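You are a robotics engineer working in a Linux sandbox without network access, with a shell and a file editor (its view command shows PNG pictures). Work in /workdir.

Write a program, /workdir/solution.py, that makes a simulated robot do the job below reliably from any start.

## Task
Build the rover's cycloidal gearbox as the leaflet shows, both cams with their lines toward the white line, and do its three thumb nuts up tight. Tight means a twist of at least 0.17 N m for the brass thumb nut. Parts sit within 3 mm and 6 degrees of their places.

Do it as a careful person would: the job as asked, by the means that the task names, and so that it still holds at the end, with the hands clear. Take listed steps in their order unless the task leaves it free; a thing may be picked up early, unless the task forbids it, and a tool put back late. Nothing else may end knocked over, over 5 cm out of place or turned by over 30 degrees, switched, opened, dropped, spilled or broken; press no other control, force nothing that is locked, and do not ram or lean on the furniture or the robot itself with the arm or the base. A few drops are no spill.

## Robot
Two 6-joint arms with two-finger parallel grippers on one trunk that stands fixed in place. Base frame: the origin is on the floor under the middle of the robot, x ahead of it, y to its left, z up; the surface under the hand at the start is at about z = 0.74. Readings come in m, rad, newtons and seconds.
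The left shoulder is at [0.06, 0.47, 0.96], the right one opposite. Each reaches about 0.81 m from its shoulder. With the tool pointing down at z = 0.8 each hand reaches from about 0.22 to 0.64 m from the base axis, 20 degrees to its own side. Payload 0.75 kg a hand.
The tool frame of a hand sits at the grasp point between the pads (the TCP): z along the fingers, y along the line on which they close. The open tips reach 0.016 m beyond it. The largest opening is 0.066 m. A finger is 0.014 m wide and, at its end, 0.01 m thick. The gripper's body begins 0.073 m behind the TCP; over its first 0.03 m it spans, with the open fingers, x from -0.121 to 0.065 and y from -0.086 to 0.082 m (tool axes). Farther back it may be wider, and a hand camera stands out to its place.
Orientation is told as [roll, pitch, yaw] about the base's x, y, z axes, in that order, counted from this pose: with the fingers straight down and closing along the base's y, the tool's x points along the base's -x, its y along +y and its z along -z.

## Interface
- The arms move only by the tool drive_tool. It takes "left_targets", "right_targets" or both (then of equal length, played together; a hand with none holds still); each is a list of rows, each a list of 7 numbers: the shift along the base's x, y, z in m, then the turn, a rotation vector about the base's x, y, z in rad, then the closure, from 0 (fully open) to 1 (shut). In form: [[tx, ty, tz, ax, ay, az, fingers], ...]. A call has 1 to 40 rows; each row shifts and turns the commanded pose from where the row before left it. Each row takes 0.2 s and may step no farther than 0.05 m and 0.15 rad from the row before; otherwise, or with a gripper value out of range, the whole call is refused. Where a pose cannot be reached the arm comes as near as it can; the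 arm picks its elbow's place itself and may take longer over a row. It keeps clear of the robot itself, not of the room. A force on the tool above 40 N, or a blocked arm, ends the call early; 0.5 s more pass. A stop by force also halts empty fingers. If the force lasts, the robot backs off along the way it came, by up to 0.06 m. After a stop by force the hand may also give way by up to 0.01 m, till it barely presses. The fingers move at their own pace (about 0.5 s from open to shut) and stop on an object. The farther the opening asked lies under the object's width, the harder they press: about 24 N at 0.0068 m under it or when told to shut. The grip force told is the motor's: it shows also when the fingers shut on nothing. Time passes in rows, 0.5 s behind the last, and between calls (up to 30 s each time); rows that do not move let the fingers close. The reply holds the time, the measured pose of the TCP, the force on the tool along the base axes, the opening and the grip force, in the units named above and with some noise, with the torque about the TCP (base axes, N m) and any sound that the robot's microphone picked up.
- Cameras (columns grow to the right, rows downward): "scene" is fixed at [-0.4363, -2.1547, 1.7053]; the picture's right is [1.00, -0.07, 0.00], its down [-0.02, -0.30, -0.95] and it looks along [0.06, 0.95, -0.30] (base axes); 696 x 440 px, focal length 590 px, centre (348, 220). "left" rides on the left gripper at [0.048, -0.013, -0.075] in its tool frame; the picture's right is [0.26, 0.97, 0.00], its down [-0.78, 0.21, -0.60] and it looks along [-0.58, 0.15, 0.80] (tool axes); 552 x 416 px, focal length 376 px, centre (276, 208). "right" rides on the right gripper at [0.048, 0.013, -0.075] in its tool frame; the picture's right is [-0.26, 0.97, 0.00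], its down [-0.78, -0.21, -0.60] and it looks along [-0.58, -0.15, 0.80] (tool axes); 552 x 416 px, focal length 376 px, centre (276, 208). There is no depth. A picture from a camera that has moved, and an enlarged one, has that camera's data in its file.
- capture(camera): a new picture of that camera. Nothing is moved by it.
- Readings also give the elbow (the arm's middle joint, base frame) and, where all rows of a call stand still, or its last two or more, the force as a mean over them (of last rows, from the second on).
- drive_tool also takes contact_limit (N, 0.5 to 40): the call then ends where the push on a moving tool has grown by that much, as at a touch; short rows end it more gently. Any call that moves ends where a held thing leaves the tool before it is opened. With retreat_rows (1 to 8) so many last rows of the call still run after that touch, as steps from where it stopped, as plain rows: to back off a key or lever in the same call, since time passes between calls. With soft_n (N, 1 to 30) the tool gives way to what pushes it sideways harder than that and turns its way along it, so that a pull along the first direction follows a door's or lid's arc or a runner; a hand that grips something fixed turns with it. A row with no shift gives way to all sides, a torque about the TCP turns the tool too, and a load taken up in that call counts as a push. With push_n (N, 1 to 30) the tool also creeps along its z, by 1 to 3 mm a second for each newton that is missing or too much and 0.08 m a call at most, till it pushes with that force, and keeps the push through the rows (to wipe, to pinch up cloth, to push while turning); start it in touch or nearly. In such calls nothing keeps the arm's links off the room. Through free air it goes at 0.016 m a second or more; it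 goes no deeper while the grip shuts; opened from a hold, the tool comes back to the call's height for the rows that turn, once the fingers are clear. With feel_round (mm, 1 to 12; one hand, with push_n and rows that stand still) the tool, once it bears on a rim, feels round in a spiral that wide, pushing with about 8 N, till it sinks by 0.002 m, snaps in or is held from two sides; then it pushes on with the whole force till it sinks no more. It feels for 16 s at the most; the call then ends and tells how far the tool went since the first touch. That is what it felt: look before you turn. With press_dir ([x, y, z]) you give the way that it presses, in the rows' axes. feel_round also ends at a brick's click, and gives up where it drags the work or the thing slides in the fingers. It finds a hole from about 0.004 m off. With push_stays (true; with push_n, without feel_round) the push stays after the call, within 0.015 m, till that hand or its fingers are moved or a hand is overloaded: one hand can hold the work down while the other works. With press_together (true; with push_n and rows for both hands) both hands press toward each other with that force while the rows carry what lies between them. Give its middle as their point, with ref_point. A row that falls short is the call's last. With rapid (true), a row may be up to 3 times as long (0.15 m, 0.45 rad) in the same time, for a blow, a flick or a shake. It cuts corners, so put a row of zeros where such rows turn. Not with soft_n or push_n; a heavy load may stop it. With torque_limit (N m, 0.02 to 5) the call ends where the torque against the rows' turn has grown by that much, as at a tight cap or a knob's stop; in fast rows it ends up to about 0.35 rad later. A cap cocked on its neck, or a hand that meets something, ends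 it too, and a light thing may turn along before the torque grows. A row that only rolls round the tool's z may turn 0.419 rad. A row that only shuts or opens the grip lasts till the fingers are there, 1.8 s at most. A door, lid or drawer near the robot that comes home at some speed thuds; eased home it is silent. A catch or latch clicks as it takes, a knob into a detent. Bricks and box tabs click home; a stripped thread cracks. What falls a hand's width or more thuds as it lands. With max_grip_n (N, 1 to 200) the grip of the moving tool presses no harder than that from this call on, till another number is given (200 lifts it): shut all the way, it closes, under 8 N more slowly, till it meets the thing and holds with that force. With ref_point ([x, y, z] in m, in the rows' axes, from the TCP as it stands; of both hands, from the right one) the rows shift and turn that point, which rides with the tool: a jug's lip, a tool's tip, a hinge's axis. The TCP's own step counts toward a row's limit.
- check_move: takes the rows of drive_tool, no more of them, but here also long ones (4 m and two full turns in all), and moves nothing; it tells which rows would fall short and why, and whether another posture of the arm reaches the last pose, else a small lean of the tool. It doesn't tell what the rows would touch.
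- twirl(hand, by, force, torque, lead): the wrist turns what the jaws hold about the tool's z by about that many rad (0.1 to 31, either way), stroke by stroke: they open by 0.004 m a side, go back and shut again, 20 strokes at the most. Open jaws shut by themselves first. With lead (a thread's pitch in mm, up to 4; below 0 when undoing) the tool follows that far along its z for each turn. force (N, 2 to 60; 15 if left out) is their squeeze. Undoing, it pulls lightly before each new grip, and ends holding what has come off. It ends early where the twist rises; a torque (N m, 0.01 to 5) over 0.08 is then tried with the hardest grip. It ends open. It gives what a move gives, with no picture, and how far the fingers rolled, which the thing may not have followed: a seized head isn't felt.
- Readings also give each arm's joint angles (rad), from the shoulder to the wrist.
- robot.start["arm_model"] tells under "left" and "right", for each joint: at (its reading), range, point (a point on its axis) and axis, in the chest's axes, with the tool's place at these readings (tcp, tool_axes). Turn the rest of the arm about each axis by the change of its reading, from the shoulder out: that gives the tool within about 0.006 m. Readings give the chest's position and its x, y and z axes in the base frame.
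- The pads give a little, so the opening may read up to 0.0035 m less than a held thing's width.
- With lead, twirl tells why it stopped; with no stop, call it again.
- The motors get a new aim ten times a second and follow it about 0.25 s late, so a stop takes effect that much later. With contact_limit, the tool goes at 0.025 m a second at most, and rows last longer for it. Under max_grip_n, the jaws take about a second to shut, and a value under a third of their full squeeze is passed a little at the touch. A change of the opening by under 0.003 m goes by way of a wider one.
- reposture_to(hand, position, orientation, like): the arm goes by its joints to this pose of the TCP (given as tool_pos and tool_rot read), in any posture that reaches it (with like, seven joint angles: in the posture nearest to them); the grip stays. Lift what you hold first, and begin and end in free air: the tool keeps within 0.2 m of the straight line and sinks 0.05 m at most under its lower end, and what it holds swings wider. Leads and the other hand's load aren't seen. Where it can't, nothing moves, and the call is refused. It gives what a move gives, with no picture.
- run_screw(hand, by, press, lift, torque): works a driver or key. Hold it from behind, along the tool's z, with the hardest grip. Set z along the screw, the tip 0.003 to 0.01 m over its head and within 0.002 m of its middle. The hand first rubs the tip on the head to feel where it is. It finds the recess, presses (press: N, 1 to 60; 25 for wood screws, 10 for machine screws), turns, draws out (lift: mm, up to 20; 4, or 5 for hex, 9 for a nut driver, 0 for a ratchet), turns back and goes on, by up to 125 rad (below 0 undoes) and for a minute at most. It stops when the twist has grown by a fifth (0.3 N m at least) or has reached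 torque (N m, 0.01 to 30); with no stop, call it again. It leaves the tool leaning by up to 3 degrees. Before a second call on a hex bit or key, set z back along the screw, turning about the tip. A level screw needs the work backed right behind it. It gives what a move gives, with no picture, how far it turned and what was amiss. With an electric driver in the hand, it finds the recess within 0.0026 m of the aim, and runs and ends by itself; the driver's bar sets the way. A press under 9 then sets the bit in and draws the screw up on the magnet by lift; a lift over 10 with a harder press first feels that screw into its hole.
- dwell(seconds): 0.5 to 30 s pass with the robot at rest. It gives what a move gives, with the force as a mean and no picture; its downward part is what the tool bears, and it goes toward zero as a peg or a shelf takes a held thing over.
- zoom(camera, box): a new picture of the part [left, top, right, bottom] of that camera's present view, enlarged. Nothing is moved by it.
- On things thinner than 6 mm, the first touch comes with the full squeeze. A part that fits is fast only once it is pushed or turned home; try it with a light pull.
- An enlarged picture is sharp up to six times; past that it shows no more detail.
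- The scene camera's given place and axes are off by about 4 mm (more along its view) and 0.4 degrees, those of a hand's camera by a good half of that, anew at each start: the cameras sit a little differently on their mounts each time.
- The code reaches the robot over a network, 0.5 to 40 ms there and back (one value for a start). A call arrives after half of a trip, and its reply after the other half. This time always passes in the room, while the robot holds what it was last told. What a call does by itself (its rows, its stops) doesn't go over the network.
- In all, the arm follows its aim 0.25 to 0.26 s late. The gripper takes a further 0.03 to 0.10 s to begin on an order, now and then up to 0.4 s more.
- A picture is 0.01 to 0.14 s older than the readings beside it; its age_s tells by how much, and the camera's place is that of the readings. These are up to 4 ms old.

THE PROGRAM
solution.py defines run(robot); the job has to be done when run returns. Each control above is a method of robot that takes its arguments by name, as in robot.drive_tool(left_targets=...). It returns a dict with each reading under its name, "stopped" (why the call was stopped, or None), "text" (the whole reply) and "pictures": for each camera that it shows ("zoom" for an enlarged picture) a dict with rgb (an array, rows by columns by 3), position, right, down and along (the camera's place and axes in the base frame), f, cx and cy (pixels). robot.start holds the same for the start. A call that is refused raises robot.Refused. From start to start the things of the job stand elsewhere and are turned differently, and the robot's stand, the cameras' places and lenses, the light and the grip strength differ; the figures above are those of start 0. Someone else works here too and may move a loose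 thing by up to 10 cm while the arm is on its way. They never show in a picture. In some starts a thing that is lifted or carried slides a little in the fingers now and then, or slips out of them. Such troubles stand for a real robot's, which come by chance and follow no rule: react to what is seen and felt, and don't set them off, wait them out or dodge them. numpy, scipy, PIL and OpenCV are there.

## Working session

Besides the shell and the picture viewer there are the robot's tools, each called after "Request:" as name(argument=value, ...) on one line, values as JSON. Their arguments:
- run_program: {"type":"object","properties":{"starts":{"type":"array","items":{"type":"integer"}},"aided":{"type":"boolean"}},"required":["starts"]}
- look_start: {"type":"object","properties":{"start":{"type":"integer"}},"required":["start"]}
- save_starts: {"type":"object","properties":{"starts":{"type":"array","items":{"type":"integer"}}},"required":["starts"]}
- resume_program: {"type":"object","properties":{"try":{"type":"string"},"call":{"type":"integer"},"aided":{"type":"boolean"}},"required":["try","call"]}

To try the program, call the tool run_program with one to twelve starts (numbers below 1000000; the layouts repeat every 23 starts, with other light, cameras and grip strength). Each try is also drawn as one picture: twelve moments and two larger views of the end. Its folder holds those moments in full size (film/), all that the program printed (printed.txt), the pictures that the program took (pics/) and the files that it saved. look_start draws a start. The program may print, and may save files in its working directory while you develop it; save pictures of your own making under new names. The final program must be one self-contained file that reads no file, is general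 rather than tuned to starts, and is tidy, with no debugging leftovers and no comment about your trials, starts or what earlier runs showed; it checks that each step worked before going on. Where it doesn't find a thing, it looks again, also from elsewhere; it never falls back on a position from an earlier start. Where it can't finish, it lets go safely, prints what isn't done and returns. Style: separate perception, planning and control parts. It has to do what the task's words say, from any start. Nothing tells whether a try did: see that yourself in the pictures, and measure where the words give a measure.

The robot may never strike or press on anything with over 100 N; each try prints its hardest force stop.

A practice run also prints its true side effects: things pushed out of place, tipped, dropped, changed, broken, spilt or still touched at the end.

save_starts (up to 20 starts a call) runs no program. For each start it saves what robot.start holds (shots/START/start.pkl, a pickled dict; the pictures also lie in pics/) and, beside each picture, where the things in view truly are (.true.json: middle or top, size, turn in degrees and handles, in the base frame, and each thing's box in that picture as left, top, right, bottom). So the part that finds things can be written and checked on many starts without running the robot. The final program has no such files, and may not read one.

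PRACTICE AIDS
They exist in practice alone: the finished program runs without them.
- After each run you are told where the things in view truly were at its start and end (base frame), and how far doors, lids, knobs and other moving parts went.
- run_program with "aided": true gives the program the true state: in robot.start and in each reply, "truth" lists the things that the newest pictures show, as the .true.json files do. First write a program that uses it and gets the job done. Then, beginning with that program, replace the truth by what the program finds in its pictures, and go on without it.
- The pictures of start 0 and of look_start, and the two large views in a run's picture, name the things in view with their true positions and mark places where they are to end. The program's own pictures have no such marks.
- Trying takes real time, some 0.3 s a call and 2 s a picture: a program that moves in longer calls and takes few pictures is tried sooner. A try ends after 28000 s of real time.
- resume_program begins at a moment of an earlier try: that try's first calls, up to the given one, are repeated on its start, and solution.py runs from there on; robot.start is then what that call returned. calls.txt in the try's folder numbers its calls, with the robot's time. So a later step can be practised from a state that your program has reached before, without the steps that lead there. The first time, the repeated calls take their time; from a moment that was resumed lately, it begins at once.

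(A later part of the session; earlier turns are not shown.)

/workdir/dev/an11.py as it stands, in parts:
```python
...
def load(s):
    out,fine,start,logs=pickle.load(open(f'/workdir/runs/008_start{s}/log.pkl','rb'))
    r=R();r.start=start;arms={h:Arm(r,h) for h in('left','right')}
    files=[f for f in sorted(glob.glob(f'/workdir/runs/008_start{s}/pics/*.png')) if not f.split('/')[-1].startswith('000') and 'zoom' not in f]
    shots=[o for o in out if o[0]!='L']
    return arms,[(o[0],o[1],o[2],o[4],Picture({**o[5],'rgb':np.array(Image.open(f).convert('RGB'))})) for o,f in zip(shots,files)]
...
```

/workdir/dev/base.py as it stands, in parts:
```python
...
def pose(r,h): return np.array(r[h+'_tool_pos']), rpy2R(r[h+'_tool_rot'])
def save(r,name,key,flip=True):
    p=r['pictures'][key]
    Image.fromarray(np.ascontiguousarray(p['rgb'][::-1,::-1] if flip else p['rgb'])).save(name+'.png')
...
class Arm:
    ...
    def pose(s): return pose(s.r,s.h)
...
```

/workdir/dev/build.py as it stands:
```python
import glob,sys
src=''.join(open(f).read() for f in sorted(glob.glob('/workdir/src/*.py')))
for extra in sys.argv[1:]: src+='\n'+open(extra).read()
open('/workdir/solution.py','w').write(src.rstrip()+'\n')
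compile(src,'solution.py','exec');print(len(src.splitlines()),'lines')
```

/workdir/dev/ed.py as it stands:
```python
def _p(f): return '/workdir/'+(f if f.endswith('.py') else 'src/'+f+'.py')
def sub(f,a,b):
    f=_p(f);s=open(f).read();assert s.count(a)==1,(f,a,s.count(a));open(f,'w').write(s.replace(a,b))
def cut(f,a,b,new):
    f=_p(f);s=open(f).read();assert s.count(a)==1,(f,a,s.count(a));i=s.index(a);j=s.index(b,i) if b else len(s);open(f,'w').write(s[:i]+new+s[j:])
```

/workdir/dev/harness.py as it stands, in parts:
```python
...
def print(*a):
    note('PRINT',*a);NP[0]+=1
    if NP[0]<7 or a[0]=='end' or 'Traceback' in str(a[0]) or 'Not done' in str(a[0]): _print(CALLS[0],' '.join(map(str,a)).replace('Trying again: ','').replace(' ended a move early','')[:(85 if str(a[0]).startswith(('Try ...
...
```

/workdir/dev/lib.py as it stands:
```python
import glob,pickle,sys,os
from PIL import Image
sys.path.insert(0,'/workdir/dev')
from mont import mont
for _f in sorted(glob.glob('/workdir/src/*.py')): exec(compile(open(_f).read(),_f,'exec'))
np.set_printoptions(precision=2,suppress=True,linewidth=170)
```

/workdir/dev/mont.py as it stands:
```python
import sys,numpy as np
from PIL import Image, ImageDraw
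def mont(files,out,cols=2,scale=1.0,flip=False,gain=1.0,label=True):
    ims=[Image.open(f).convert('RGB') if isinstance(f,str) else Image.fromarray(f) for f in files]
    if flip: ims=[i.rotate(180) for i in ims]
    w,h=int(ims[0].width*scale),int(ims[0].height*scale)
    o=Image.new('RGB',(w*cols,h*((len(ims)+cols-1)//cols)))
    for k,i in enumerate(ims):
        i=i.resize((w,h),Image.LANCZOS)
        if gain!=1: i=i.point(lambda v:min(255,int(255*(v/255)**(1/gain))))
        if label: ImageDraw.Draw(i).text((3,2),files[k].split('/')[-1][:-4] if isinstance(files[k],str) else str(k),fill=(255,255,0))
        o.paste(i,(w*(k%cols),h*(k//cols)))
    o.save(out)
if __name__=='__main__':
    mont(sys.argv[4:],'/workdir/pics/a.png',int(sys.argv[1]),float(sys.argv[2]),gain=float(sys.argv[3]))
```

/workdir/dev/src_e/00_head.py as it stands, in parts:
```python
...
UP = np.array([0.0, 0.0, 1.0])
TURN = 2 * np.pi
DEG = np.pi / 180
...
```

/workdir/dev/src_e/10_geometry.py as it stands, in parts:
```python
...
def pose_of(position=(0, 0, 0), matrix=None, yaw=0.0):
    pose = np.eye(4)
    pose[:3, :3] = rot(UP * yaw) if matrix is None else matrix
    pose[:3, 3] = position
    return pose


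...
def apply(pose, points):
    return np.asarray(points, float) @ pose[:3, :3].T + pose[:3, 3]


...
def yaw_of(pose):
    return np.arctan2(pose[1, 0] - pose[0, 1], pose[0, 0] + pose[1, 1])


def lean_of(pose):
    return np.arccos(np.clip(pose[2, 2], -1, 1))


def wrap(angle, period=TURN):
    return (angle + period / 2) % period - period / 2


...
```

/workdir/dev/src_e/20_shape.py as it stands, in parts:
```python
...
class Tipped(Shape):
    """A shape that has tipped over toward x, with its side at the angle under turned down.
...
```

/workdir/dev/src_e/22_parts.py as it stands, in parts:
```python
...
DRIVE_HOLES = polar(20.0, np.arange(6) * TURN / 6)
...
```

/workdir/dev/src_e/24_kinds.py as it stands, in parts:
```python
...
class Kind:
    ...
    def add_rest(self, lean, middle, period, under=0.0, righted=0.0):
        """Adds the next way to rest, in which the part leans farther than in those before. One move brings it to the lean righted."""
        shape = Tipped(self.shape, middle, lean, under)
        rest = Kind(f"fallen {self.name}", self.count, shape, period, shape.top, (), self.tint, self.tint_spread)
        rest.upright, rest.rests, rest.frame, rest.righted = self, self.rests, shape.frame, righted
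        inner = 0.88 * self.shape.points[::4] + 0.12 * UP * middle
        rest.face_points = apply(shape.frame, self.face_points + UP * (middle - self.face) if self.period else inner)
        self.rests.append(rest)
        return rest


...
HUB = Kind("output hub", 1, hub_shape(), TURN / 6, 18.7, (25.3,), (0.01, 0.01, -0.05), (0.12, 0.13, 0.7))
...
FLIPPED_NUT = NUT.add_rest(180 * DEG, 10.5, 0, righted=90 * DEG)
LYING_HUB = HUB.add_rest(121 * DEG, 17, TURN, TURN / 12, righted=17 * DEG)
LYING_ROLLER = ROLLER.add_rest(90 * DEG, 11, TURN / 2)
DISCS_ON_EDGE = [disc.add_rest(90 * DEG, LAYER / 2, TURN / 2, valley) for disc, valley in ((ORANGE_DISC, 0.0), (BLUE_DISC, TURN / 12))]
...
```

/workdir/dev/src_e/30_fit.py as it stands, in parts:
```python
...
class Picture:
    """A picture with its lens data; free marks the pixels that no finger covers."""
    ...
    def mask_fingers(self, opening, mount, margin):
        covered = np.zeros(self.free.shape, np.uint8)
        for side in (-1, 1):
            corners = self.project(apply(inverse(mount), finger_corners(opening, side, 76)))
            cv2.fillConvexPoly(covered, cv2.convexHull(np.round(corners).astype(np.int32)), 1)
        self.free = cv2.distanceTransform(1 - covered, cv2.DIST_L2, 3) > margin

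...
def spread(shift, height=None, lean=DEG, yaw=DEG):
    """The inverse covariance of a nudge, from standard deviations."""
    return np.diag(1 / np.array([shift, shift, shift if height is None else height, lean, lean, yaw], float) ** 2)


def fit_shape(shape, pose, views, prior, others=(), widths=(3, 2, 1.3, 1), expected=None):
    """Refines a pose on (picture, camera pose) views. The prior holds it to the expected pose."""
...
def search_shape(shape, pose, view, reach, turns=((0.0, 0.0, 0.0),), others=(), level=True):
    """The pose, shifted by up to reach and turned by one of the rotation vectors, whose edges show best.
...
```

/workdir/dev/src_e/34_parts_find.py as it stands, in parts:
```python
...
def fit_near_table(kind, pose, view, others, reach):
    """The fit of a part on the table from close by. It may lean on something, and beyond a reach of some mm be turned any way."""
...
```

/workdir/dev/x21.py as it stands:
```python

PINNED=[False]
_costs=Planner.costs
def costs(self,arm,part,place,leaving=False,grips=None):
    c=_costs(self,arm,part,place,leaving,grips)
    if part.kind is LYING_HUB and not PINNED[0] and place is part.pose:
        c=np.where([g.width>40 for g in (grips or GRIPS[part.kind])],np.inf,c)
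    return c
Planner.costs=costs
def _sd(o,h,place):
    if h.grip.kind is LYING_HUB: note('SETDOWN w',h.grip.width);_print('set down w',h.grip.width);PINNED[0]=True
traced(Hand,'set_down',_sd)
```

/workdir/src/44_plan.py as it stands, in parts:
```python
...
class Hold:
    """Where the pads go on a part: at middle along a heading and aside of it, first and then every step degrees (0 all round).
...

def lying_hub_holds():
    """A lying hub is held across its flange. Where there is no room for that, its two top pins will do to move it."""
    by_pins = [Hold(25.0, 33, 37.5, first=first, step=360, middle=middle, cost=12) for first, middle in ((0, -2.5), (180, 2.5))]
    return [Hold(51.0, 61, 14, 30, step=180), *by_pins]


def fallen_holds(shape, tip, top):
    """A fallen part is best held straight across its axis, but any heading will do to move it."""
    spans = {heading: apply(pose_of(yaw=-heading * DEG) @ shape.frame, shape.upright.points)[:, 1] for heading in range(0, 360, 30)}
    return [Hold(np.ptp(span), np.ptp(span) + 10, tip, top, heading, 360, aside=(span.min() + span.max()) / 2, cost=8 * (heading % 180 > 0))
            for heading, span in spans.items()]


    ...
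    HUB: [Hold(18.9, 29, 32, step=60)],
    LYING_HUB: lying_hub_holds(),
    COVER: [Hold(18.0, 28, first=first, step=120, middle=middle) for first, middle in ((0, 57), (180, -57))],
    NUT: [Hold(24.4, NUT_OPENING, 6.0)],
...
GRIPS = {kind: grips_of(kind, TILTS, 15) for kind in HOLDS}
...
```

View /workdir/pics/a.png

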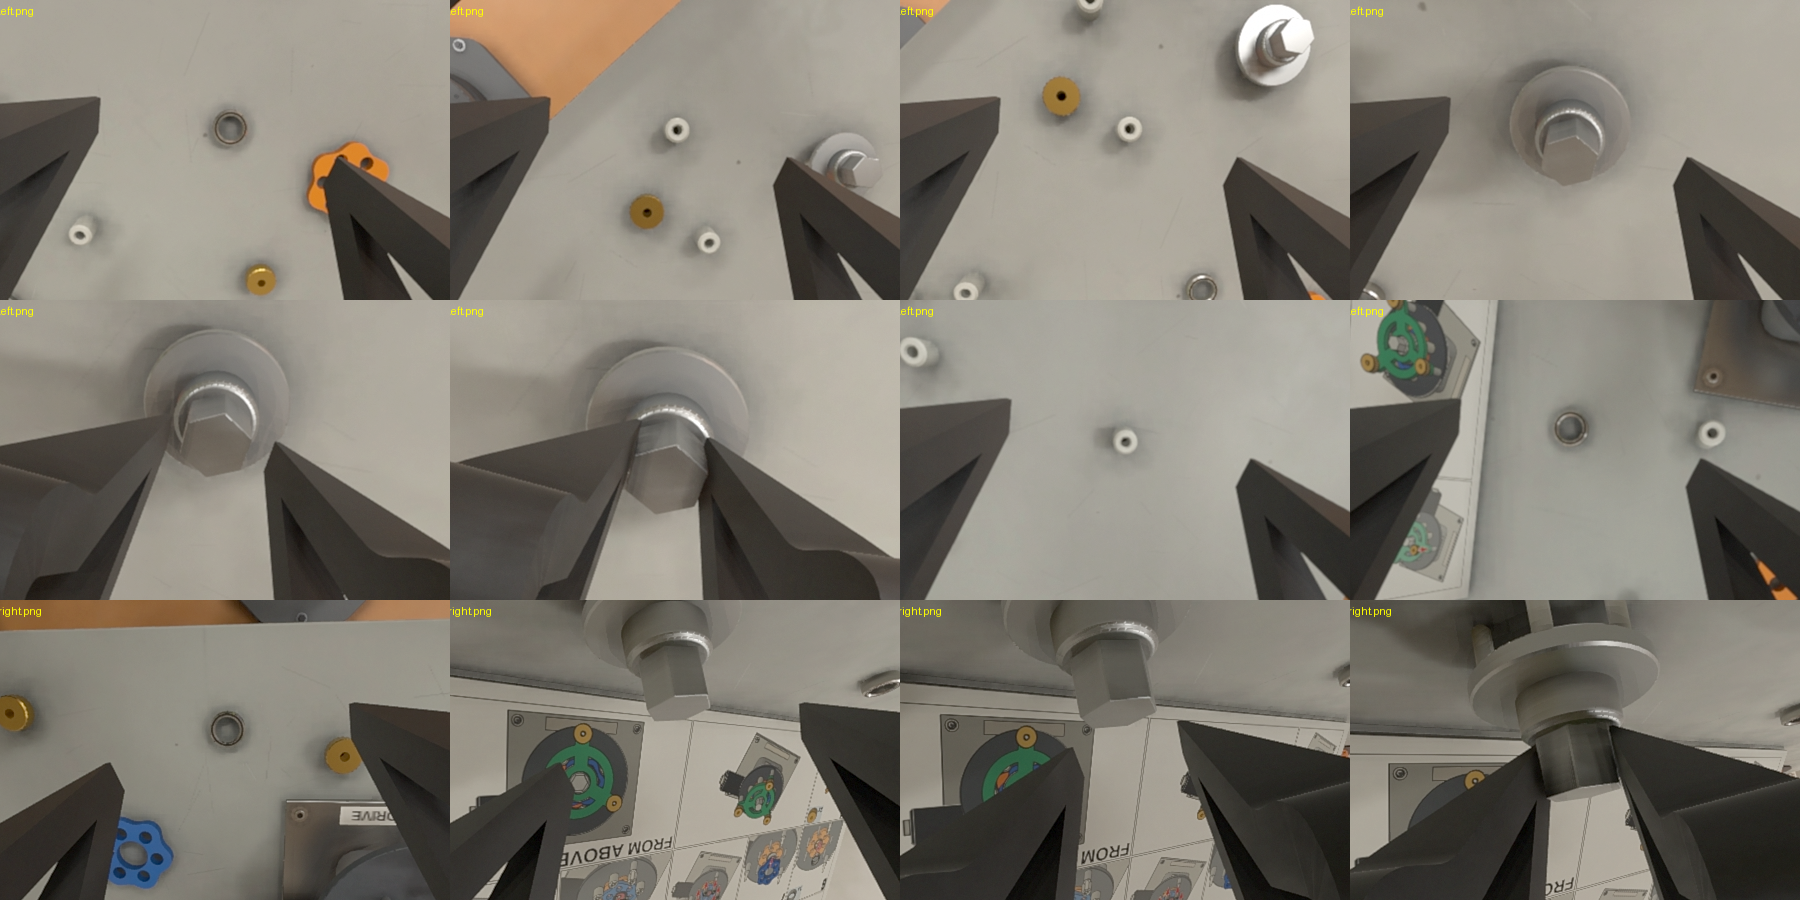

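```bash
cd /workdir; python - <<'E'
from PIL import Image,ImageDraw
import numpy as np,glob
ims=[]
for r,lo in(('060_start280',145),('060_start286',166)):
    fs=sorted(glob.glob(f'runs/{r}/pics/*.png'),key=lambda f:int(f.split('/')[-1].split('_')[0]))
    sel=[f for f in fs if int(f.split('/')[-1].split('_')[0])>=lo][:6]
    for f in sel:
        im=Image.open(f).convert('RGB');im=Image.fromarray((255*(np.array(im)/255)**0.7).astype(np.uint8));ImageDraw.Draw(im).text((55,5),r[-3:]+' '+f.split('/')[-1],fill=(255,255,0));ims.append(np.array(im)[:300,50:500])
Image.fromarray(np.vstack([np.hstack(ims[i:i+4]) for i in range(0,12,4)])).save('pics/a.png')
E
```

```text
(no output)
```

View /workdir/pics/a.png

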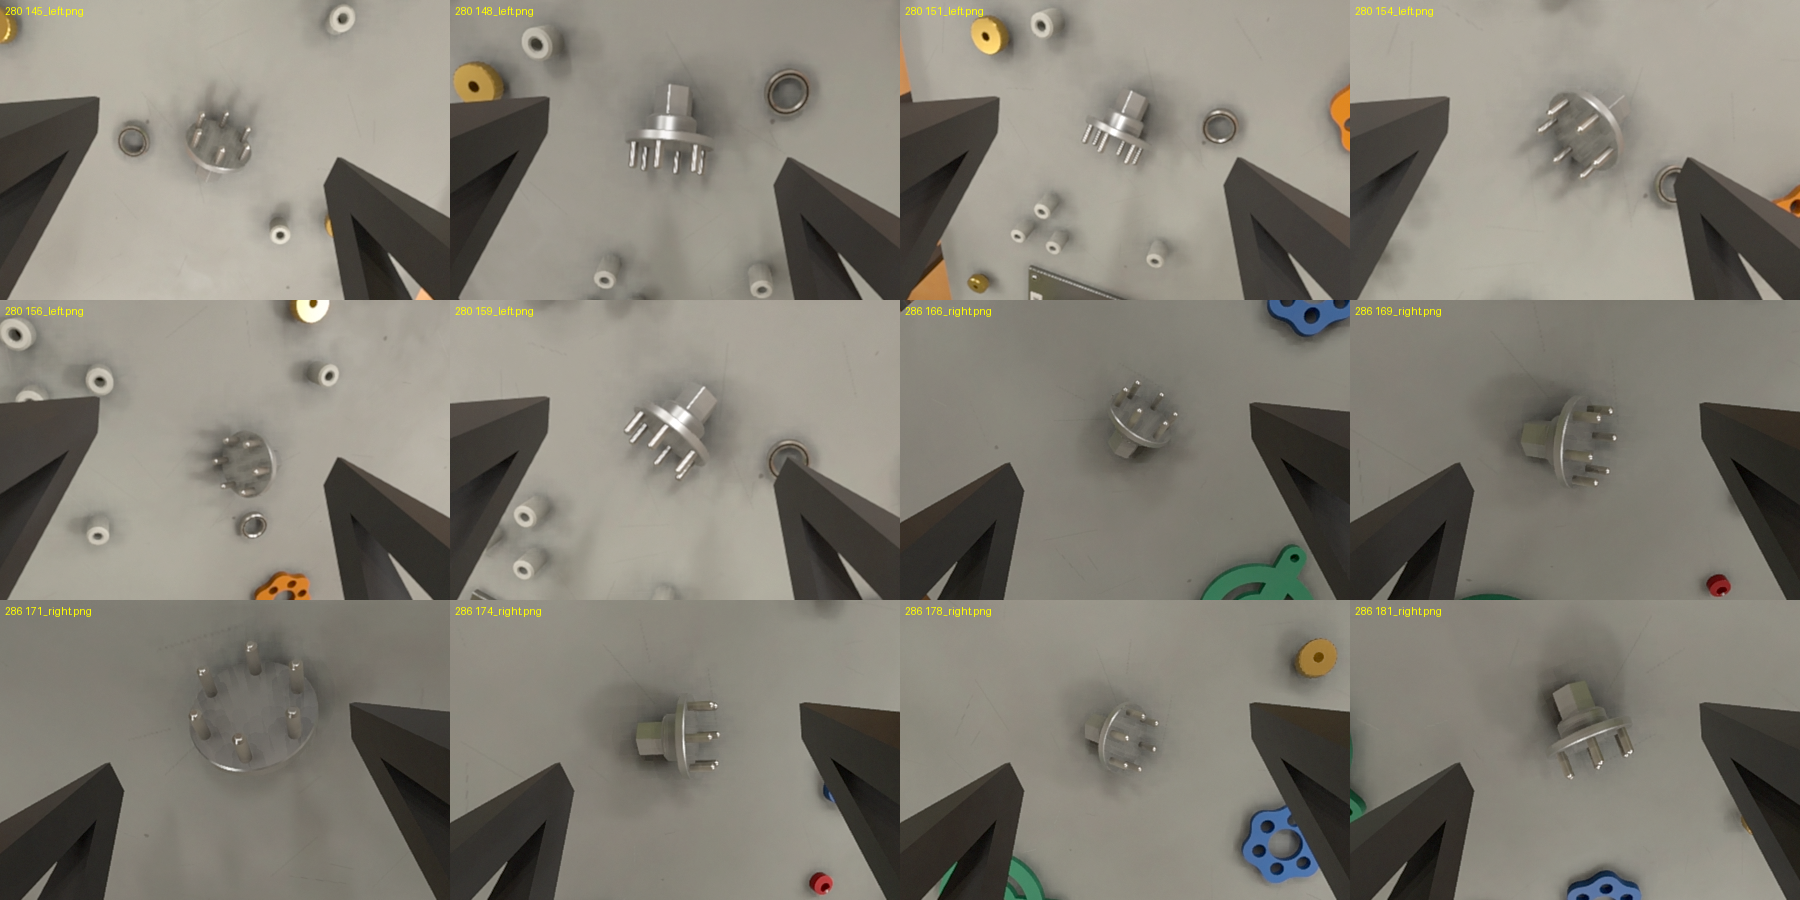

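```bash
cd /workdir; grep -n "def come_to_rest" -A14 src/*.py | cut -d- -f3- ; grep -n "LYING_HUB\|rests\[" src/*.py | cut -c1-170; python - <<'E'
import sys; sys.path.insert(0,'dev')
from ed import *
sub('24_kinds',"LYING_HUB = HUB.add_rest(121 * DEG, 17, TURN, TURN / 12, righted=17 * DEG)\n",
"HUB_ON_CORNER, HUB_ON_FLAT = (HUB.add_rest(lean * DEG, 17, TURN, under, righted=17 * DEG) for lean, under in ((119.5, 0.0), (121, TURN / 12)))\n")
sub('44_plan',"    LYING_HUB: lying_hub_holds(),\n","    HUB_ON_CORNER: lying_hub_holds(39.6, 31, -6),\n    HUB_ON_FLAT: lying_hub_holds(25.0, 37.5, -2.5),\n")
cut('44_plan',"def lying_hub_holds():","def fallen_holds",'''def lying_hub_holds(span, tip, middle):
    """A lying hub is held across its flange. Where there is no room for that, two of its upper pins will do to move it."""
    by_pins = [Hold(span, span + 8, tip, tip + 10, first, 360, sense * middle, cost=12) for first, sense in ((0, 1), (180, -1))]
    return [Hold(51.0, 61, 14, 30, step=180), *by_pins]


''')
E
cd dev; cat > t61.py <<'E'
from lib import *
import json
run,lo,x,y=sys.argv[1],int(sys.argv[2]),float(sys.argv[3]),float(sys.argv[4])
LOG=pickle.load(open(f'/workdir/runs/{run}/log.pkl','rb'))[0]
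looks=[l for l in LOG if l[0]=='look']
fs=[f for f in sorted(glob.glob(f'/workdir/runs/{run}/pics/*.png'),key=lambda f:int(f.split('/')[-1].split('_')[0]))][-len(looks):]
n=0
for f,l in zip(fs,looks):
    if int(f.split('/')[-1].split('_')[0])<lo: continue
    j=json.load(open(f[:-3]+'json'));p=Picture({**j,'rgb':np.array(Image.open(f).convert('RGB'))});p.mask_fingers(l[5],l[4],3);v=(p,l[3])
    o=[]
    for k in (HUB_ON_CORNER,HUB_ON_FLAT):
        fit=fit_near_table(k,pose_of((x,y,740)),v,(),14);o.append('%.2f %s %d lean %d'%(fit.score,fit.pose[:3,3].round(),yaw_of(fit.pose)/DEG,lean_of(fit.pose)/DEG))
    print(run[-3:],f.split('/')[-1],o,flush=True);n+=1
    if n==6: break
E
(python t61.py 060_start280 145 446 287 & python t61.py 060_start286 166 477 -347; wait) | sort
```

```text
src/34_parts_find.py:16:def come_to_rest(kind, pose):
    """The kind and the pose that a part is left with when it is let go on the table at this pose."""
    own = pose @ kind.frame
    if kind.period == TURN / 2 and own[2, 2] < 0:
        own = pose @ pose_of(yaw=kind.period) @ kind.frame
    rest = min(kind.rests, key=lambda rest: abs(lean_of(rest.frame) - lean_of(own)))
    if rest is kind:
        return kind, standing(pose)
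    height = 0 if rest is kind.upright else rest.shape.middle
    return rest, standing(pose_of(apply(own, UP * height), yaw=np.arctan2(own[1, 2], own[0, 2])))


def tints(kind, pose, view):
    """The tint at each point of the part's face that the view shows, measured against the table round it."""
    around = ring(125 if is_perched(pose) else kind.shape.radius + 9, step=3)
src/24_kinds.py:44:LYING_HUB = HUB.add_rest(121 * DEG, 17, TURN, TURN / 12, righted=17 * DEG)
src/34_parts_find.py:219:        if in_work_area(pose, housing, 175) and not hidden_by_housing(pose, view, housing) and has_tint(kind.rests[-1], pose, view):
src/34_parts_find.py:237:        for rests, face, radii in ((kind.rests[:1], kind.face, kind.rings), (kind.rests[1:], 0.7 * size, np.linspace(0.7, 1.2, 4) * size)):
src/34_parts_find.py:240:                if length(xy - bodies[0][1][:2, 3]) < 85 and all(has_tint(rests[-1], pose, each) for each in views):
src/44_plan.py:103:    LYING_HUB: lying_hub_holds(),
280 145_left.png ['0.61 [444. 287. 740.] 88 lean 0', '0.67 [445. 287. 740.] 73 lean 0']
280 148_left.png ['0.65 [443. 288. 740.] 80 lean 0', '0.56 [447. 286. 740.] 81 lean 0']
280 151_left.png ['0.71 [452. 287. 740.] 81 lean 0', '0.73 [445. 287. 740.] 81 lean 0']
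280 154_left.png ['0.63 [444. 288. 740.] 82 lean 0', '0.57 [447. 287. 740.] 71 lean 0']
280 156_left.png ['0.62 [445. 286. 740.] 76 lean 0', '0.59 [444. 287. 740.] 74 lean 0']
280 159_left.png ['0.69 [444. 288. 740.] 82 lean 1', '0.54 [446. 286. 740.] 79 lean 0']
286 166_right.png ['0.78 [ 477. -348.  740.] -72 lean 1', '0.62 [ 478. -346.  740.] -64 lean 0']
286 169_right.png ['0.81 [ 479. -348.  741.] -73 lean 4', '0.49 [ 478. -346.  740.] -66 lean 0']
286 171_right.png ['0.66 [ 476. -346.  740.] -75 lean 0', '0.50 [ 477. -347.  740.] -59 lean 0']
286 174_right.png ['0.73 [ 476. -348.  740.] -70 lean 0', '0.55 [ 480. -344.  740.] -63 lean 0']
286 178_right.png ['0.76 [ 477. -347.  740.] -71 lean 0', '0.59 [ 480. -345.  740.] -60 lean 0']
286 181_right.png ['0.75 [ 477. -348.  740.] -71 lean 1', '0.53 [ 480. -345.  740.] -68 lean 0']
```

```bash
cd /workdir; python - <<'E'
import sys; sys.path.insert(0,'dev')
from ed import *
cut('24_kinds',"HUB_ON_CORNER, HUB_ON_FLAT =","LYING_ROLLER =","LYING_HUBS = {roll: HUB.add_rest(121 * DEG, 17, TURN, roll * DEG, righted=17 * DEG) for roll in (-15, 0, 15, 30)}\n")
sub('24_kinds',"in which the part leans farther than in those before.","in which the part leans no less than in those before.")
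sub('44_plan',"    HUB_ON_CORNER: lying_hub_holds(39.6, 31, -6),\n    HUB_ON_FLAT: lying_hub_holds(25.0, 37.5, -2.5),\n",
"    **{rest: lying_hub_holds(25.0, 37.5, -2.5) if roll == 30 else lying_hub_holds(39.6, 31.5, -7) for roll, rest in LYING_HUBS.items()},\n")
sub('44_plan',"Hold(span, span + 8, tip,","Hold(span, span + 10, tip,")
sub('34_parts_find',"key=lambda rest: abs(lean_of(rest.frame) - lean_of(own)))","key=lambda rest: abs(lean_of(rest.frame) - lean_of(own)) - DEG * (rest is kind))")
sub('dev/t61.py',"(HUB_ON_CORNER,HUB_ON_FLAT)","LYING_HUBS.values()")
E
cd dev; (python t61.py 060_start280 145 446 287 & python t61.py 060_start286 166 477 -347; wait) | sort
```

```text
280 145_left.png ['0.57 [444. 287. 740.] 93 lean 0', '0.61 [444. 286. 740.] 76 lean 0', '0.63 [445. 286. 740.] 78 lean 1', '0.67 [445. 287. 740.] 73 lean 0']
280 148_left.png ['0.55 [448. 286. 740.] 77 lean 0', '0.63 [443. 288. 740.] 82 lean 0', '0.77 [446. 290. 741.] 82 lean 5', '0.56 [447. 286. 740.] 81 lean 0']
280 151_left.png ['0.69 [449. 286. 740.] 80 lean 0', '0.73 [443. 288. 740.] 81 lean 0', '0.68 [446. 287. 740.] 81 lean 0', '0.73 [445. 287. 740.] 81 lean 0']
280 154_left.png ['0.54 [443. 286. 740.] 80 lean 0', '0.66 [444. 287. 740.] 82 lean 0', '0.59 [444. 287. 740.] 80 lean 0', '0.57 [447. 287. 740.] 71 lean 0']
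280 156_left.png ['0.62 [445. 285. 740.] 73 lean 0', '0.65 [445. 285. 740.] 75 lean 0', '0.58 [445. 284. 740.] 62 lean 0', '0.59 [444. 287. 740.] 74 lean 0']
280 159_left.png ['0.54 [450. 286. 740.] 77 lean 0', '0.63 [443. 287. 740.] 82 lean 0', '0.75 [442. 290. 741.] 77 lean 6', '0.54 [446. 286. 740.] 79 lean 0']
286 166_right.png ['0.58 [ 475. -347.  740.] -75 lean 0', '0.70 [ 476. -347.  740.] -72 lean 0', '0.60 [ 475. -347.  740.] -73 lean 0', '0.62 [ 478. -346.  740.] -64 lean 0']
286 169_right.png ['0.80 [ 474. -351.  742.] -65 lean 10', '0.81 [ 479. -349.  741.] -73 lean 5', '0.59 [ 476. -348.  740.] -75 lean 0', '0.49 [ 478. -346.  740.] -66 lean 0']
286 171_right.png ['0.52 [ 477. -347.  740.] -70 lean 0', '0.65 [ 476. -346.  740.] -75 lean 0', '0.52 [ 476. -346.  740.] -69 lean 0', '0.50 [ 477. -347.  740.] -59 lean 0']
286 174_right.png ['0.77 [ 475. -350.  743.] -66 lean 7', '0.82 [ 479. -349.  742.] -72 lean 4', '0.54 [ 478. -348.  740.] -75 lean 0', '0.55 [ 480. -344.  740.] -63 lean 0']
286 178_right.png ['0.65 [ 477. -346.  740.] -70 lean 0', '0.69 [ 477. -347.  740.] -71 lean 0', '0.59 [ 481. -345.  740.] -58 lean 0', '0.59 [ 480. -345.  740.] -60 lean 0']
286 181_right.png ['0.88 [ 474. -351.  743.] -65 lean 10', '0.89 [ 479. -349.  742.] -72 lean 4', '0.73 [ 483. -345.  742.] -80 lean 16', '0.53 [ 480. -345.  740.] -68 lean 0']
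```

```bash
cd /workdir/dev; cat > t62.py <<'E'
from lib import *
import json
run,lo,x,y,yaw=sys.argv[1],int(sys.argv[2]),float(sys.argv[3]),float(sys.argv[4]),float(sys.argv[5])
LOG=pickle.load(open(f'/workdir/runs/{run}/log.pkl','rb'))[0]
looks=[l for l in LOG if l[0]=='look']
fs=[f for f in sorted(glob.glob(f'/workdir/runs/{run}/pics/*.png'),key=lambda f:int(f.split('/')[-1].split('_')[0]))][-len(looks):]
V=[]
for f,l in zip(fs,looks):
    if int(f.split('/')[-1].split('_')[0])<lo: continue
    j=json.load(open(f[:-3]+'json'));p=Picture({**j,'rgb':np.array(Image.open(f).convert('RGB'))});p.mask_fingers(l[5],l[4],3);V.append((p,l[3]))
    if len(V)==6: break
for v in V:
    fits=[]
    for lean in(115,121):
      for roll in range(-30,30,10):
        T=pose_of((x,y,740),yaw=yaw*DEG)@Tipped(HUB.shape,17,lean*DEG,roll*DEG).frame
        T=search_shape(HUB.shape,T,v,5,level=False)[0]
        fits.append(fit_shape(HUB.shape,T,[v],spread(5,2,6*DEG,6*DEG),(),(4,3,2,1.3,1)))
    b=max(fits,key=merit);down=b.pose[:3,:3].T@(-UP)
    print(run[-3:],'%.2f'%b.score,'lean %.1f'%(lean_of(b.pose)/DEG),'roll %.1f'%(wrap(np.arctan2(down[1],down[0]),TURN/6)/DEG),apply(b.pose,UP*17),'low %.1f'%apply(b.pose,HUB.shape.points)[:,2].min(),flush=True)
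E
(python t62.py 060_start280 145 444 287 81 & python t62.py 060_start286 166 477 -347 -72; wait) | sort
```

```text
280 0.66 lean 116.4 roll 0.4 [444.02 288.83 761.4 ] low 737.8
280 0.68 lean 117.0 roll 10.7 [445.25 288.22 761.61] low 738.1
280 0.69 lean 117.0 roll 7.6 [444.09 288.76 761.15] low 737.6
280 0.75 lean 116.1 roll 1.5 [443.56 287.91 760.1 ] low 736.4
280 0.78 lean 118.4 roll 19.6 [445.03 288.81 765.01] low 741.8
280 0.80 lean 117.4 roll 9.7 [444.17 288.35 763.78] low 740.3
286 0.77 lean 121.1 roll -3.6 [ 476.39 -346.56  763.92] low 740.2
286 0.81 lean 117.2 roll -4.4 [ 476.73 -347.85  764.58] low 741.1
286 0.81 lean 117.4 roll -3.0 [ 476.84 -347.61  763.93] low 740.5
286 0.82 lean 117.8 roll -3.8 [ 476.82 -347.99  765.46] low 742.1
286 0.84 lean 117.4 roll -3.5 [ 476.53 -347.87  765.25] low 741.8
286 0.90 lean 117.8 roll -3.8 [ 476.81 -348.07  765.02] low 741.6
```

```bash
cd /workdir; python - <<'E'
import sys; sys.path.insert(0,'dev')
from ed import *
cut('24_kinds',"LYING_HUBS =","LYING_ROLLER =","LYING_HUBS = {roll: HUB.add_rest(lean * DEG, 17, TURN, roll * DEG, righted=17 * DEG) for lean, roll in ((117.5, -6), (117.5, 6), (121, 30))}\n")
E
cd dev; (python t61.py 060_start280 145 446 287 & python t61.py 060_start286 166 477 -347; wait) | sort; python - <<'E'
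from lib import *
for k in LYING_HUBS.values(): print(apply(k.frame,[(*a,z) for a in DRIVE_HOLES for z in (0,15)]).reshape(6,6).round(1),k.shape.top,len(GRIPS[k]))
E
```

```text
280 145_left.png ['0.66 [444. 287. 740.] 86 lean 0', '0.71 [444. 288. 740.] 81 lean 0', '0.67 [445. 287. 740.] 73 lean 0']
280 148_left.png ['0.74 [444. 288. 740.] 81 lean 0', '0.75 [444. 288. 740.] 80 lean 0', '0.56 [447. 286. 740.] 81 lean 0']
280 151_left.png ['0.72 [444. 288. 740.] 81 lean 0', '0.76 [444. 288. 740.] 79 lean 0', '0.73 [445. 287. 740.] 81 lean 0']
280 154_left.png ['0.64 [444. 288. 740.] 80 lean 0', '0.66 [444. 288. 740.] 80 lean 0', '0.57 [447. 287. 740.] 71 lean 0']
280 156_left.png ['0.64 [444. 287. 740.] 85 lean 0', '0.66 [444. 288. 740.] 76 lean 0', '0.59 [444. 287. 740.] 74 lean 0']
280 159_left.png ['0.69 [444. 288. 740.] 80 lean 0', '0.73 [444. 288. 740.] 79 lean 0', '0.54 [446. 286. 740.] 79 lean 0']
286 166_right.png ['0.84 [ 476. -348.  740.] -70 lean 0', '0.69 [ 477. -348.  740.] -75 lean 0', '0.62 [ 478. -346.  740.] -64 lean 0']
286 169_right.png ['0.80 [ 477. -348.  740.] -70 lean 1', '0.81 [ 480. -347.  742.] -75 lean 9', '0.49 [ 478. -346.  740.] -66 lean 0']
286 171_right.png ['0.70 [ 476. -347.  740.] -68 lean 1', '0.72 [ 479. -344.  741.] -74 lean 9', '0.50 [ 477. -347.  740.] -59 lean 0']
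286 174_right.png ['0.81 [ 477. -348.  740.] -70 lean 1', '0.82 [ 480. -347.  743.] -75 lean 8', '0.55 [ 480. -344.  740.] -63 lean 0']
286 178_right.png ['0.80 [ 477. -348.  740.] -69 lean 0', '0.83 [ 480. -346.  742.] -75 lean 8', '0.59 [ 480. -345.  740.] -60 lean 0']
286 181_right.png ['0.84 [ 477. -348.  740.] -70 lean 0', '0.89 [ 480. -347.  742.] -75 lean 8', '0.53 [ 480. -345.  740.] -68 lean 0']
[[-24.3   2.1  13.6 -11.    2.1   6.7]
 [-18.8  18.3  24.1  -5.5  18.3  17.1]
 [ -9.7  16.2  41.7   3.7  16.2  34.8]
 [ -5.9  -2.1  48.9   7.4  -2.1  42. ]
 [-11.3 -18.3  38.5   2.  -18.3  31.6]
 [-20.5 -16.2  20.8  -7.2 -16.2  13.9]] 47.01280424933837 56
[[-24.3  -2.1  13.6 -11.   -2.1   6.7]
 [-20.5  16.2  20.8  -7.2  16.2  13.9]
 [-11.3  18.3  38.5   2.   18.3  31.6]
 [ -5.9   2.1  48.9   7.4   2.1  42. ]
 [ -9.7 -16.2  41.7   3.7 -16.2  34.8]
 [-18.8 -18.3  24.1  -5.5 -18.3  17.1]] 47.01280424933837 56
[[-23.5 -10.   16.7 -10.6 -10.    8.9]
 [-23.5  10.   16.7 -10.6  10.    8.9]
 [-14.6  20.   31.5  -1.7  20.   23.8]
 [ -5.7  10.   46.4   7.2  10.   38.6]
 [ -5.7 -10.   46.4   7.2 -10.   38.6]
 [-14.6 -20.   31.5  -1.7 -20.   23.8]] 45.69603197383649 56
```

```bash
cd /workdir; sed -i 's/lying_hub_holds(39.6, 31.5, -7)/lying_hub_holds(39.6, 31, -7)/' src/44_plan.py; sed -i 's/kind is LYING_HUB/kind in LYING_HUBS.values()/' dev/x21.py; python dev/mk.py 0 1 dev/x16.py dev/x21.py; python -c "import solution"; diff -r dev/src_e src
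```

```text
diff -r dev/src_e/24_kinds.py src/24_kinds.py
23c23
<         """Adds the next way to rest, in which the part leans farther than in those before. One move brings it to the lean righted."""
---
>         """Adds the next way to rest, in which the part leans no less than in those before. One move brings it to the lean righted."""
44c44
< LYING_HUB = HUB.add_rest(121 * DEG, 17, TURN, TURN / 12, righted=17 * DEG)
---
> LYING_HUBS = {roll: HUB.add_rest(lean * DEG, 17, TURN, roll * DEG, righted=17 * DEG) for lean, roll in ((117.5, -6), (117.5, 6), (121, 30))}
diff -r dev/src_e/34_parts_find.py src/34_parts_find.py
21c21
<     rest = min(kind.rests, key=lambda rest: abs(lean_of(rest.frame) - lean_of(own)))
---
>     rest = min(kind.rests, key=lambda rest: abs(lean_of(rest.frame) - lean_of(own)) - DEG * (rest is kind))
diff -r dev/src_e/44_plan.py src/44_plan.py
79a80,85
> def lying_hub_holds(span, tip, middle):
>     """A lying hub is held across its flange. Where there is no room for that, two of its upper pins will do to move it."""
>     by_pins = [Hold(span, span + 10, tip, tip + 10, first, 360, sense * middle, cost=12) for first, sense in ((0, 1), (180, -1))]
>     return [Hold(51.0, 61, 14, 30, step=180), *by_pins]
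> 
> 
97c103
<     LYING_HUB: [Hold(51.0, 61, 14, 30, step=180)],
---
>     **{rest: lying_hub_holds(25.0, 37.5, -2.5) if roll == 30 else lying_hub_holds(39.6, 31, -7) for roll, rest in LYING_HUBS.items()},
```

Request:
run_program(starts=[280,286,276,290], aided=false)

```text
start 280: the program ran to its end; ended at 964 s after 182 calls; force stops 0; side effects: none; picture: runs/061_start280/film.png
truly, at the start (base frame, m): gold cam middle [0.514, -0.139, 0.744], turned 120.0 degrees; ball bearing middle [0.517, 0.305, 0.744], turned 77.0 degrees; orange lobed disc middle [0.608, 0.346, 0.744], turned -136.0 degrees; red cam middle [0.576, -0.065, 0.744], turned 103.0 degrees; ball bearing middle [0.326, -0.233, 0.744], turned -58.0 degrees; blue lobed disc middle [0.59, -0.155, 0.744], turned -34.0 degrees; white roller middle [0.386, 0.344, 0.751], turned 66.0 degrees; white roller middle [0.367, 0.144, 0.751], turned 104.0 degrees; white roller middle [0.405, 0.146, 0.751], turned -99.0 degrees; white roller middle [0.392, 0.187, 0.751], turned -65.0 degrees; white roller middle [0.65, 0.107, 0.751], turned -21.0 degrees; white roller middle [0.502, 0.175, 0.751], turned 115.0 degrees; white roller middle [0.312, 0.378, 0.751], turned -18.0 degrees; output hub middle [0.412, 0.452, 0.763], turned 39.0 degrees; green gearbox cover middle [0.488, -0.375, 0.744], turned -36.0 degrees; brass thumb nut middle [0.626, 0.246, 0.748], turned 41.0 degrees
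truly, at the end (base frame, m): orange lobed disc middle [0.608, 0.346, 0.744], turned -136.0 degrees; blue lobed disc middle [0.59, -0.155, 0.744], turned -34.0 degrees; white roller middle [0.367, 0.144, 0.751], turned 104.0 degrees; white roller middle [0.405, 0.146, 0.751], turned -99.0 degrees; white roller middle [0.392, 0.187, 0.751], turned -65.0 degrees; white roller middle [0.502, 0.175, 0.751], turned 115.0 degrees; green gearbox cover middle [0.488, -0.375, 0.744], turned -36.0 degrees; brass thumb nut middle [0.306, 0.028, 0.748], turned 31.0 degrees
108 18 parts [444.87   1.21]
seq ['-']
182 end 964.5 cpu 720 MB 332

start 286: the program ran to its end; ended at 407 s after 171 calls; force stops 0; side effects: none; picture: runs/061_start286/film.png
truly, at the start (base frame, m): gold cam middle [0.509, 0.299, 0.744], turned 17.0 degrees; ball bearing middle [0.657, 0.125, 0.744], turned -75.0 degrees; orange lobed disc middle [0.481, 0.191, 0.744], turned 85.0 degrees; red cam middle [0.561, -0.203, 0.744], turned 47.0 degrees; ball bearing middle [0.367, -0.128, 0.744], turned 96.0 degrees; blue lobed disc middle [0.466, -0.206, 0.744], turned 22.0 degrees; white roller middle [0.514, 0.391, 0.751], turned -92.0 degrees; white roller middle [0.469, 0.259, 0.751], turned 55.0 degrees; white roller middle [0.412, 0.082, 0.751], turned 39.0 degrees; white roller middle [0.564, 0.113, 0.751], turned 123.0 degrees; white roller middle [0.589, 0.252, 0.751], turned 141.0 degrees; white roller middle [0.355, 0.075, 0.751], turned 112.0 degrees; white roller middle [0.418, 0.25, 0.751], turned 106.0 degrees; output hub middle [0.664, -0.073, 0.763], turned 172.0 degrees; green gearbox cover middle [0.654, -0.352, 0.744], turned -148.0 degrees; brass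 thumb nut middle [0.354, -0.279, 0.748], turned -102.0 degrees
truly, at the end (base frame, m): gold cam middle [0.509, 0.299, 0.744], turned 17.0 degrees; ball bearing middle [0.657, 0.125, 0.744], turned -75.0 degrees; orange lobed disc middle [0.481, 0.191, 0.744], turned 85.0 degrees; blue lobed disc middle [0.466, -0.206, 0.744], turned 22.0 degrees; white roller middle [0.469, 0.259, 0.751], turned 55.0 degrees; white roller middle [0.564, 0.113, 0.751], turned 123.0 degrees; white roller middle [0.589, 0.252, 0.751], turned 141.0 degrees; output hub middle [0.516, -0.332, 0.763], turned -147.0 degrees; green gearbox cover middle [0.654, -0.352, 0.744], turned -148.0 degrees; brass thumb nut middle [0.354, -0.279, 0.748], turned -102.0 degrees; brass thumb nut middle [0.668, -0.141, 0.748], turned 21.0 degrees
118 18 parts [497.45   4.71]
set down w 25.0
set down w 51.0
seq ['f', 'f', 'o']
171 end 407.0 cpu 120 MB 298

start 276: the program ran to its end; ended at 384 s after 153 calls; force stops 0; side effects: none; picture: runs/061_start276/film.png
truly, at the start (base frame, m): ball bearing middle [0.329, -0.073, 0.744], turned 72.0 degrees; orange lobed disc middle [0.399, 0.292, 0.744], turned 38.0 degrees; red cam middle [0.395, -0.195, 0.744], turned -34.0 degrees; ball bearing middle [0.513, -0.304, 0.744], turned -61.0 degrees; blue lobed disc middle [0.49, -0.219, 0.744], turned 167.0 degrees; white roller middle [0.478, 0.301, 0.751], turned 126.0 degrees; white roller middle [0.567, 0.367, 0.751], turned 75.0 degrees; white roller middle [0.519, 0.246, 0.751], turned -129.0 degrees; white roller middle [0.321, 0.126, 0.751], turned 136.0 degrees; white roller middle [0.548, 0.122, 0.751], turned -97.0 degrees; white roller middle [0.648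, 0.239, 0.751], turned 3.0 degrees; white roller middle [0.373, 0.076, 0.751], turned -170.0 degrees; output hub middle [0.431, 0.158, 0.763], turned -77.0 degrees; green gearbox cover middle [0.402, -0.416, 0.744], turned 160.0 degrees; brass thumb nut middle [0.607, 0.016, 0.748], turned -168.0 degrees; brass thumb nut middle [0.362, 0.18, 0.748], turned 2.0 degrees
truly, at the end (base frame, m): orange lobed disc middle [0.399, 0.292, 0.744], turned 38.0 degrees; ball bearing middle [0.513, -0.304, 0.744], turned -61.0 degrees; blue lobed disc middle [0.49, -0.219, 0.744], turned 167.0 degrees; white roller middle [0.478, 0.301, 0.751], turned 126.0 degrees; white roller middle [0.567, 0.367, 0.751], turned 75.0 degrees; white roller middle [0.519, 0.246, 0.751], turned -129.0 degrees; white roller middle [0.321, 0.126, 0.751], turned 136.0 degrees; white roller middle [0.548, 0.122, 0.751], turned -97.0 degrees; output hub middle [0.468, 0.186, 0.763], turned 161.0 degrees; green gearbox cover middle [0.402, -0.416, 0.744], turned 160.0 degrees; brass thumb nut middle [0.607, 0.016, 0.748], turned -168.0 degrees; brass thumb nut middle [0.362, 0.18, 0.748], turned 2.0 degrees; brass thumb nut middle [0.325, -0.122, 0.748], turned -126.0 degrees
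104 18 parts [450.49 -44.96]
set down w 25.0
set down w 51.0
seq ['f', 'f', 'o']
153 end 383.8 cpu 119 MB 299

start 290: the program ran to its end; ended at 348 s after 150 calls; force stops 0; side effects: none; picture: runs/061_start290/film.png
truly, at the start (base frame, m): ball bearing middle [0.659, -0.164, 0.744], turned 97.0 degrees; orange lobed disc middle [0.425, -0.031, 0.744], turned -14.0 degrees; ball bearing middle [0.632, -0.404, 0.744], turned 70.0 degrees; blue lobed disc middle [0.535, -0.491, 0.744], turned -45.0 degrees; white roller middle [0.361, -0.094, 0.751], turned 161.0 degrees; white roller middle [0.385, -0.349, 0.751], turned -15.0 degrees; white roller middle [0.392, -0.164, 0.751], turned 25.0 degrees; white roller middle [0.404, -0.304, 0.751], turned 56.0 degrees; output hub middle [0.633, 0.016, 0.763], turned -12.0 degrees; green gearbox cover middle [0.388, -0.509, 0.744], turned -77.0 degrees; brass thumb nut middle [0.454, -0.153, 0.748], turned -82.0 degrees; brass thumb nut middle [0.628, -0.227, 0.748], turned -34.0 degrees; brass thumb nut middle [0.501, -0.107, 0.748], turned -50.0 degrees
truly, at the end (base frame, m): gold cam middle [0.354, 0.107, 0.744], turned -15.0 degrees; ball bearing middle [0.659, -0.164, 0.744], turned 97.0 degrees; orange lobed disc middle [0.425, -0.031, 0.744], turned -14.0 degrees; red cam middle [0.324, -0.35, 0.744], turned 139.0 degrees; ball bearing middle [0.632, -0.404, 0.744], turned 70.0 degrees; blue lobed disc middle [0.535, -0.491, 0.744], turned -45.0 degrees; white roller middle [0.361, -0.094, 0.751], turned 161.0 degrees; white roller middle [0.385, -0.349, 0.751], turned -15.0 degrees; white roller middle [0.51, 0.087, 0.751], turned 147.0 degrees; white roller middle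 [0.392, -0.164, 0.751], turned 25.0 degrees; white roller middle [0.404, -0.304, 0.751], turned 56.0 degrees; output hub middle [0.52, -0.607, 0.763], turned 58.0 degrees; green gearbox cover middle [0.388, -0.509, 0.744], turned -77.0 degrees; brass thumb nut middle [0.454, -0.153, 0.748], turned -82.0 degrees; brass thumb nut middle [0.628, -0.227, 0.748], turned -34.0 degrees; brass thumb nut middle [0.501, -0.107, 0.748], turned -50.0 degrees
93 18 parts [ 500.29 -306.26]
set down w 25.0
set down w 51.0
seq ['f', 'f', 'o']
150 end 348.4 cpu 110 MB 314
```

```bash
cd /workdir; python dev/build.py; sed -n '/TIPPED/,$p' runs/061_start280/notes.txt | awk '/LOOK/ || ($2=="locate" && ($4>0.62 && $4<1|| $5>0.62 && $5<1))' | cut -c1-100 | head -24; python - <<'E'
from PIL import Image,ImageDraw
import numpy as np,glob
ims=[]
fs=sorted(glob.glob(f'runs/061_start280/pics/*.png'),key=lambda f:int(f.split('/')[-1].split('_')[0]))
for f in [f for f in fs if int(f.split('/')[-1].split('_')[0])>=143][:15]:
    im=Image.open(f).convert('RGB');im=Image.fromarray((255*(np.array(im)/255)**0.7).astype(np.uint8)).resize((368,277));ImageDraw.Draw(im).text((5,5),f.split('/')[-1],fill=(255,255,0));ims.append(np.array(im))
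Image.fromarray(np.vstack([np.hstack(ims[i:i+5]) for i in range(0,15,5)])).save('pics/a.png')
E
```

```text
2507 lines
122 LOOKAT [443. 279. 740.]
122  locate fallen121 0.83 336 [ 0.12  0.02 -0.  ] -0.2 
124 LOOKAT [392. 310. 740.]
127 LOOKAT [443. 279. 740.]
127  locate fallen117 0.77 351 [-0.68 -3.69  2.73] 4.3 LEAN 10
127  locate fallen121 0.80 356 [-0.1  -0.13  0.03] 0.1 
129 LOOKAT [426. 278. 740.]
129  locate fallen121 0.80 306 [0.09 0.2  0.02] 0.0 
129  locate fallen121 0.80 305 [ 1.53 -0.39  0.03] -0.2 
131 LOOKAT [561. 278. 740.]
133 LOOKAT [426. 418. 740.]
135 LOOKAT [426. 138. 740.]
138 LOOKAT [286. 278. 740.]
140 LOOKAT [561. 418. 740.]
142 LOOKAT [561. 138. 740.]
144 LOOKAT [286. 418. 740.]
147 LOOKAT [286. 138. 740.]
149 LOOKAT [561.  18. 740.]
151 LOOKAT [286.  18. 740.]
154 LOOKAT [ 426. -102.  740.]
154  locate fallen117 0.64 165 [ 0.28 -2.7  -0.02] 13.2 
157 LOOKAT [ 561. -102.  740.]
159 LOOKAT [ 286. -102.  740.]
161 LOOKAT [ 426. -242.  740.]
```

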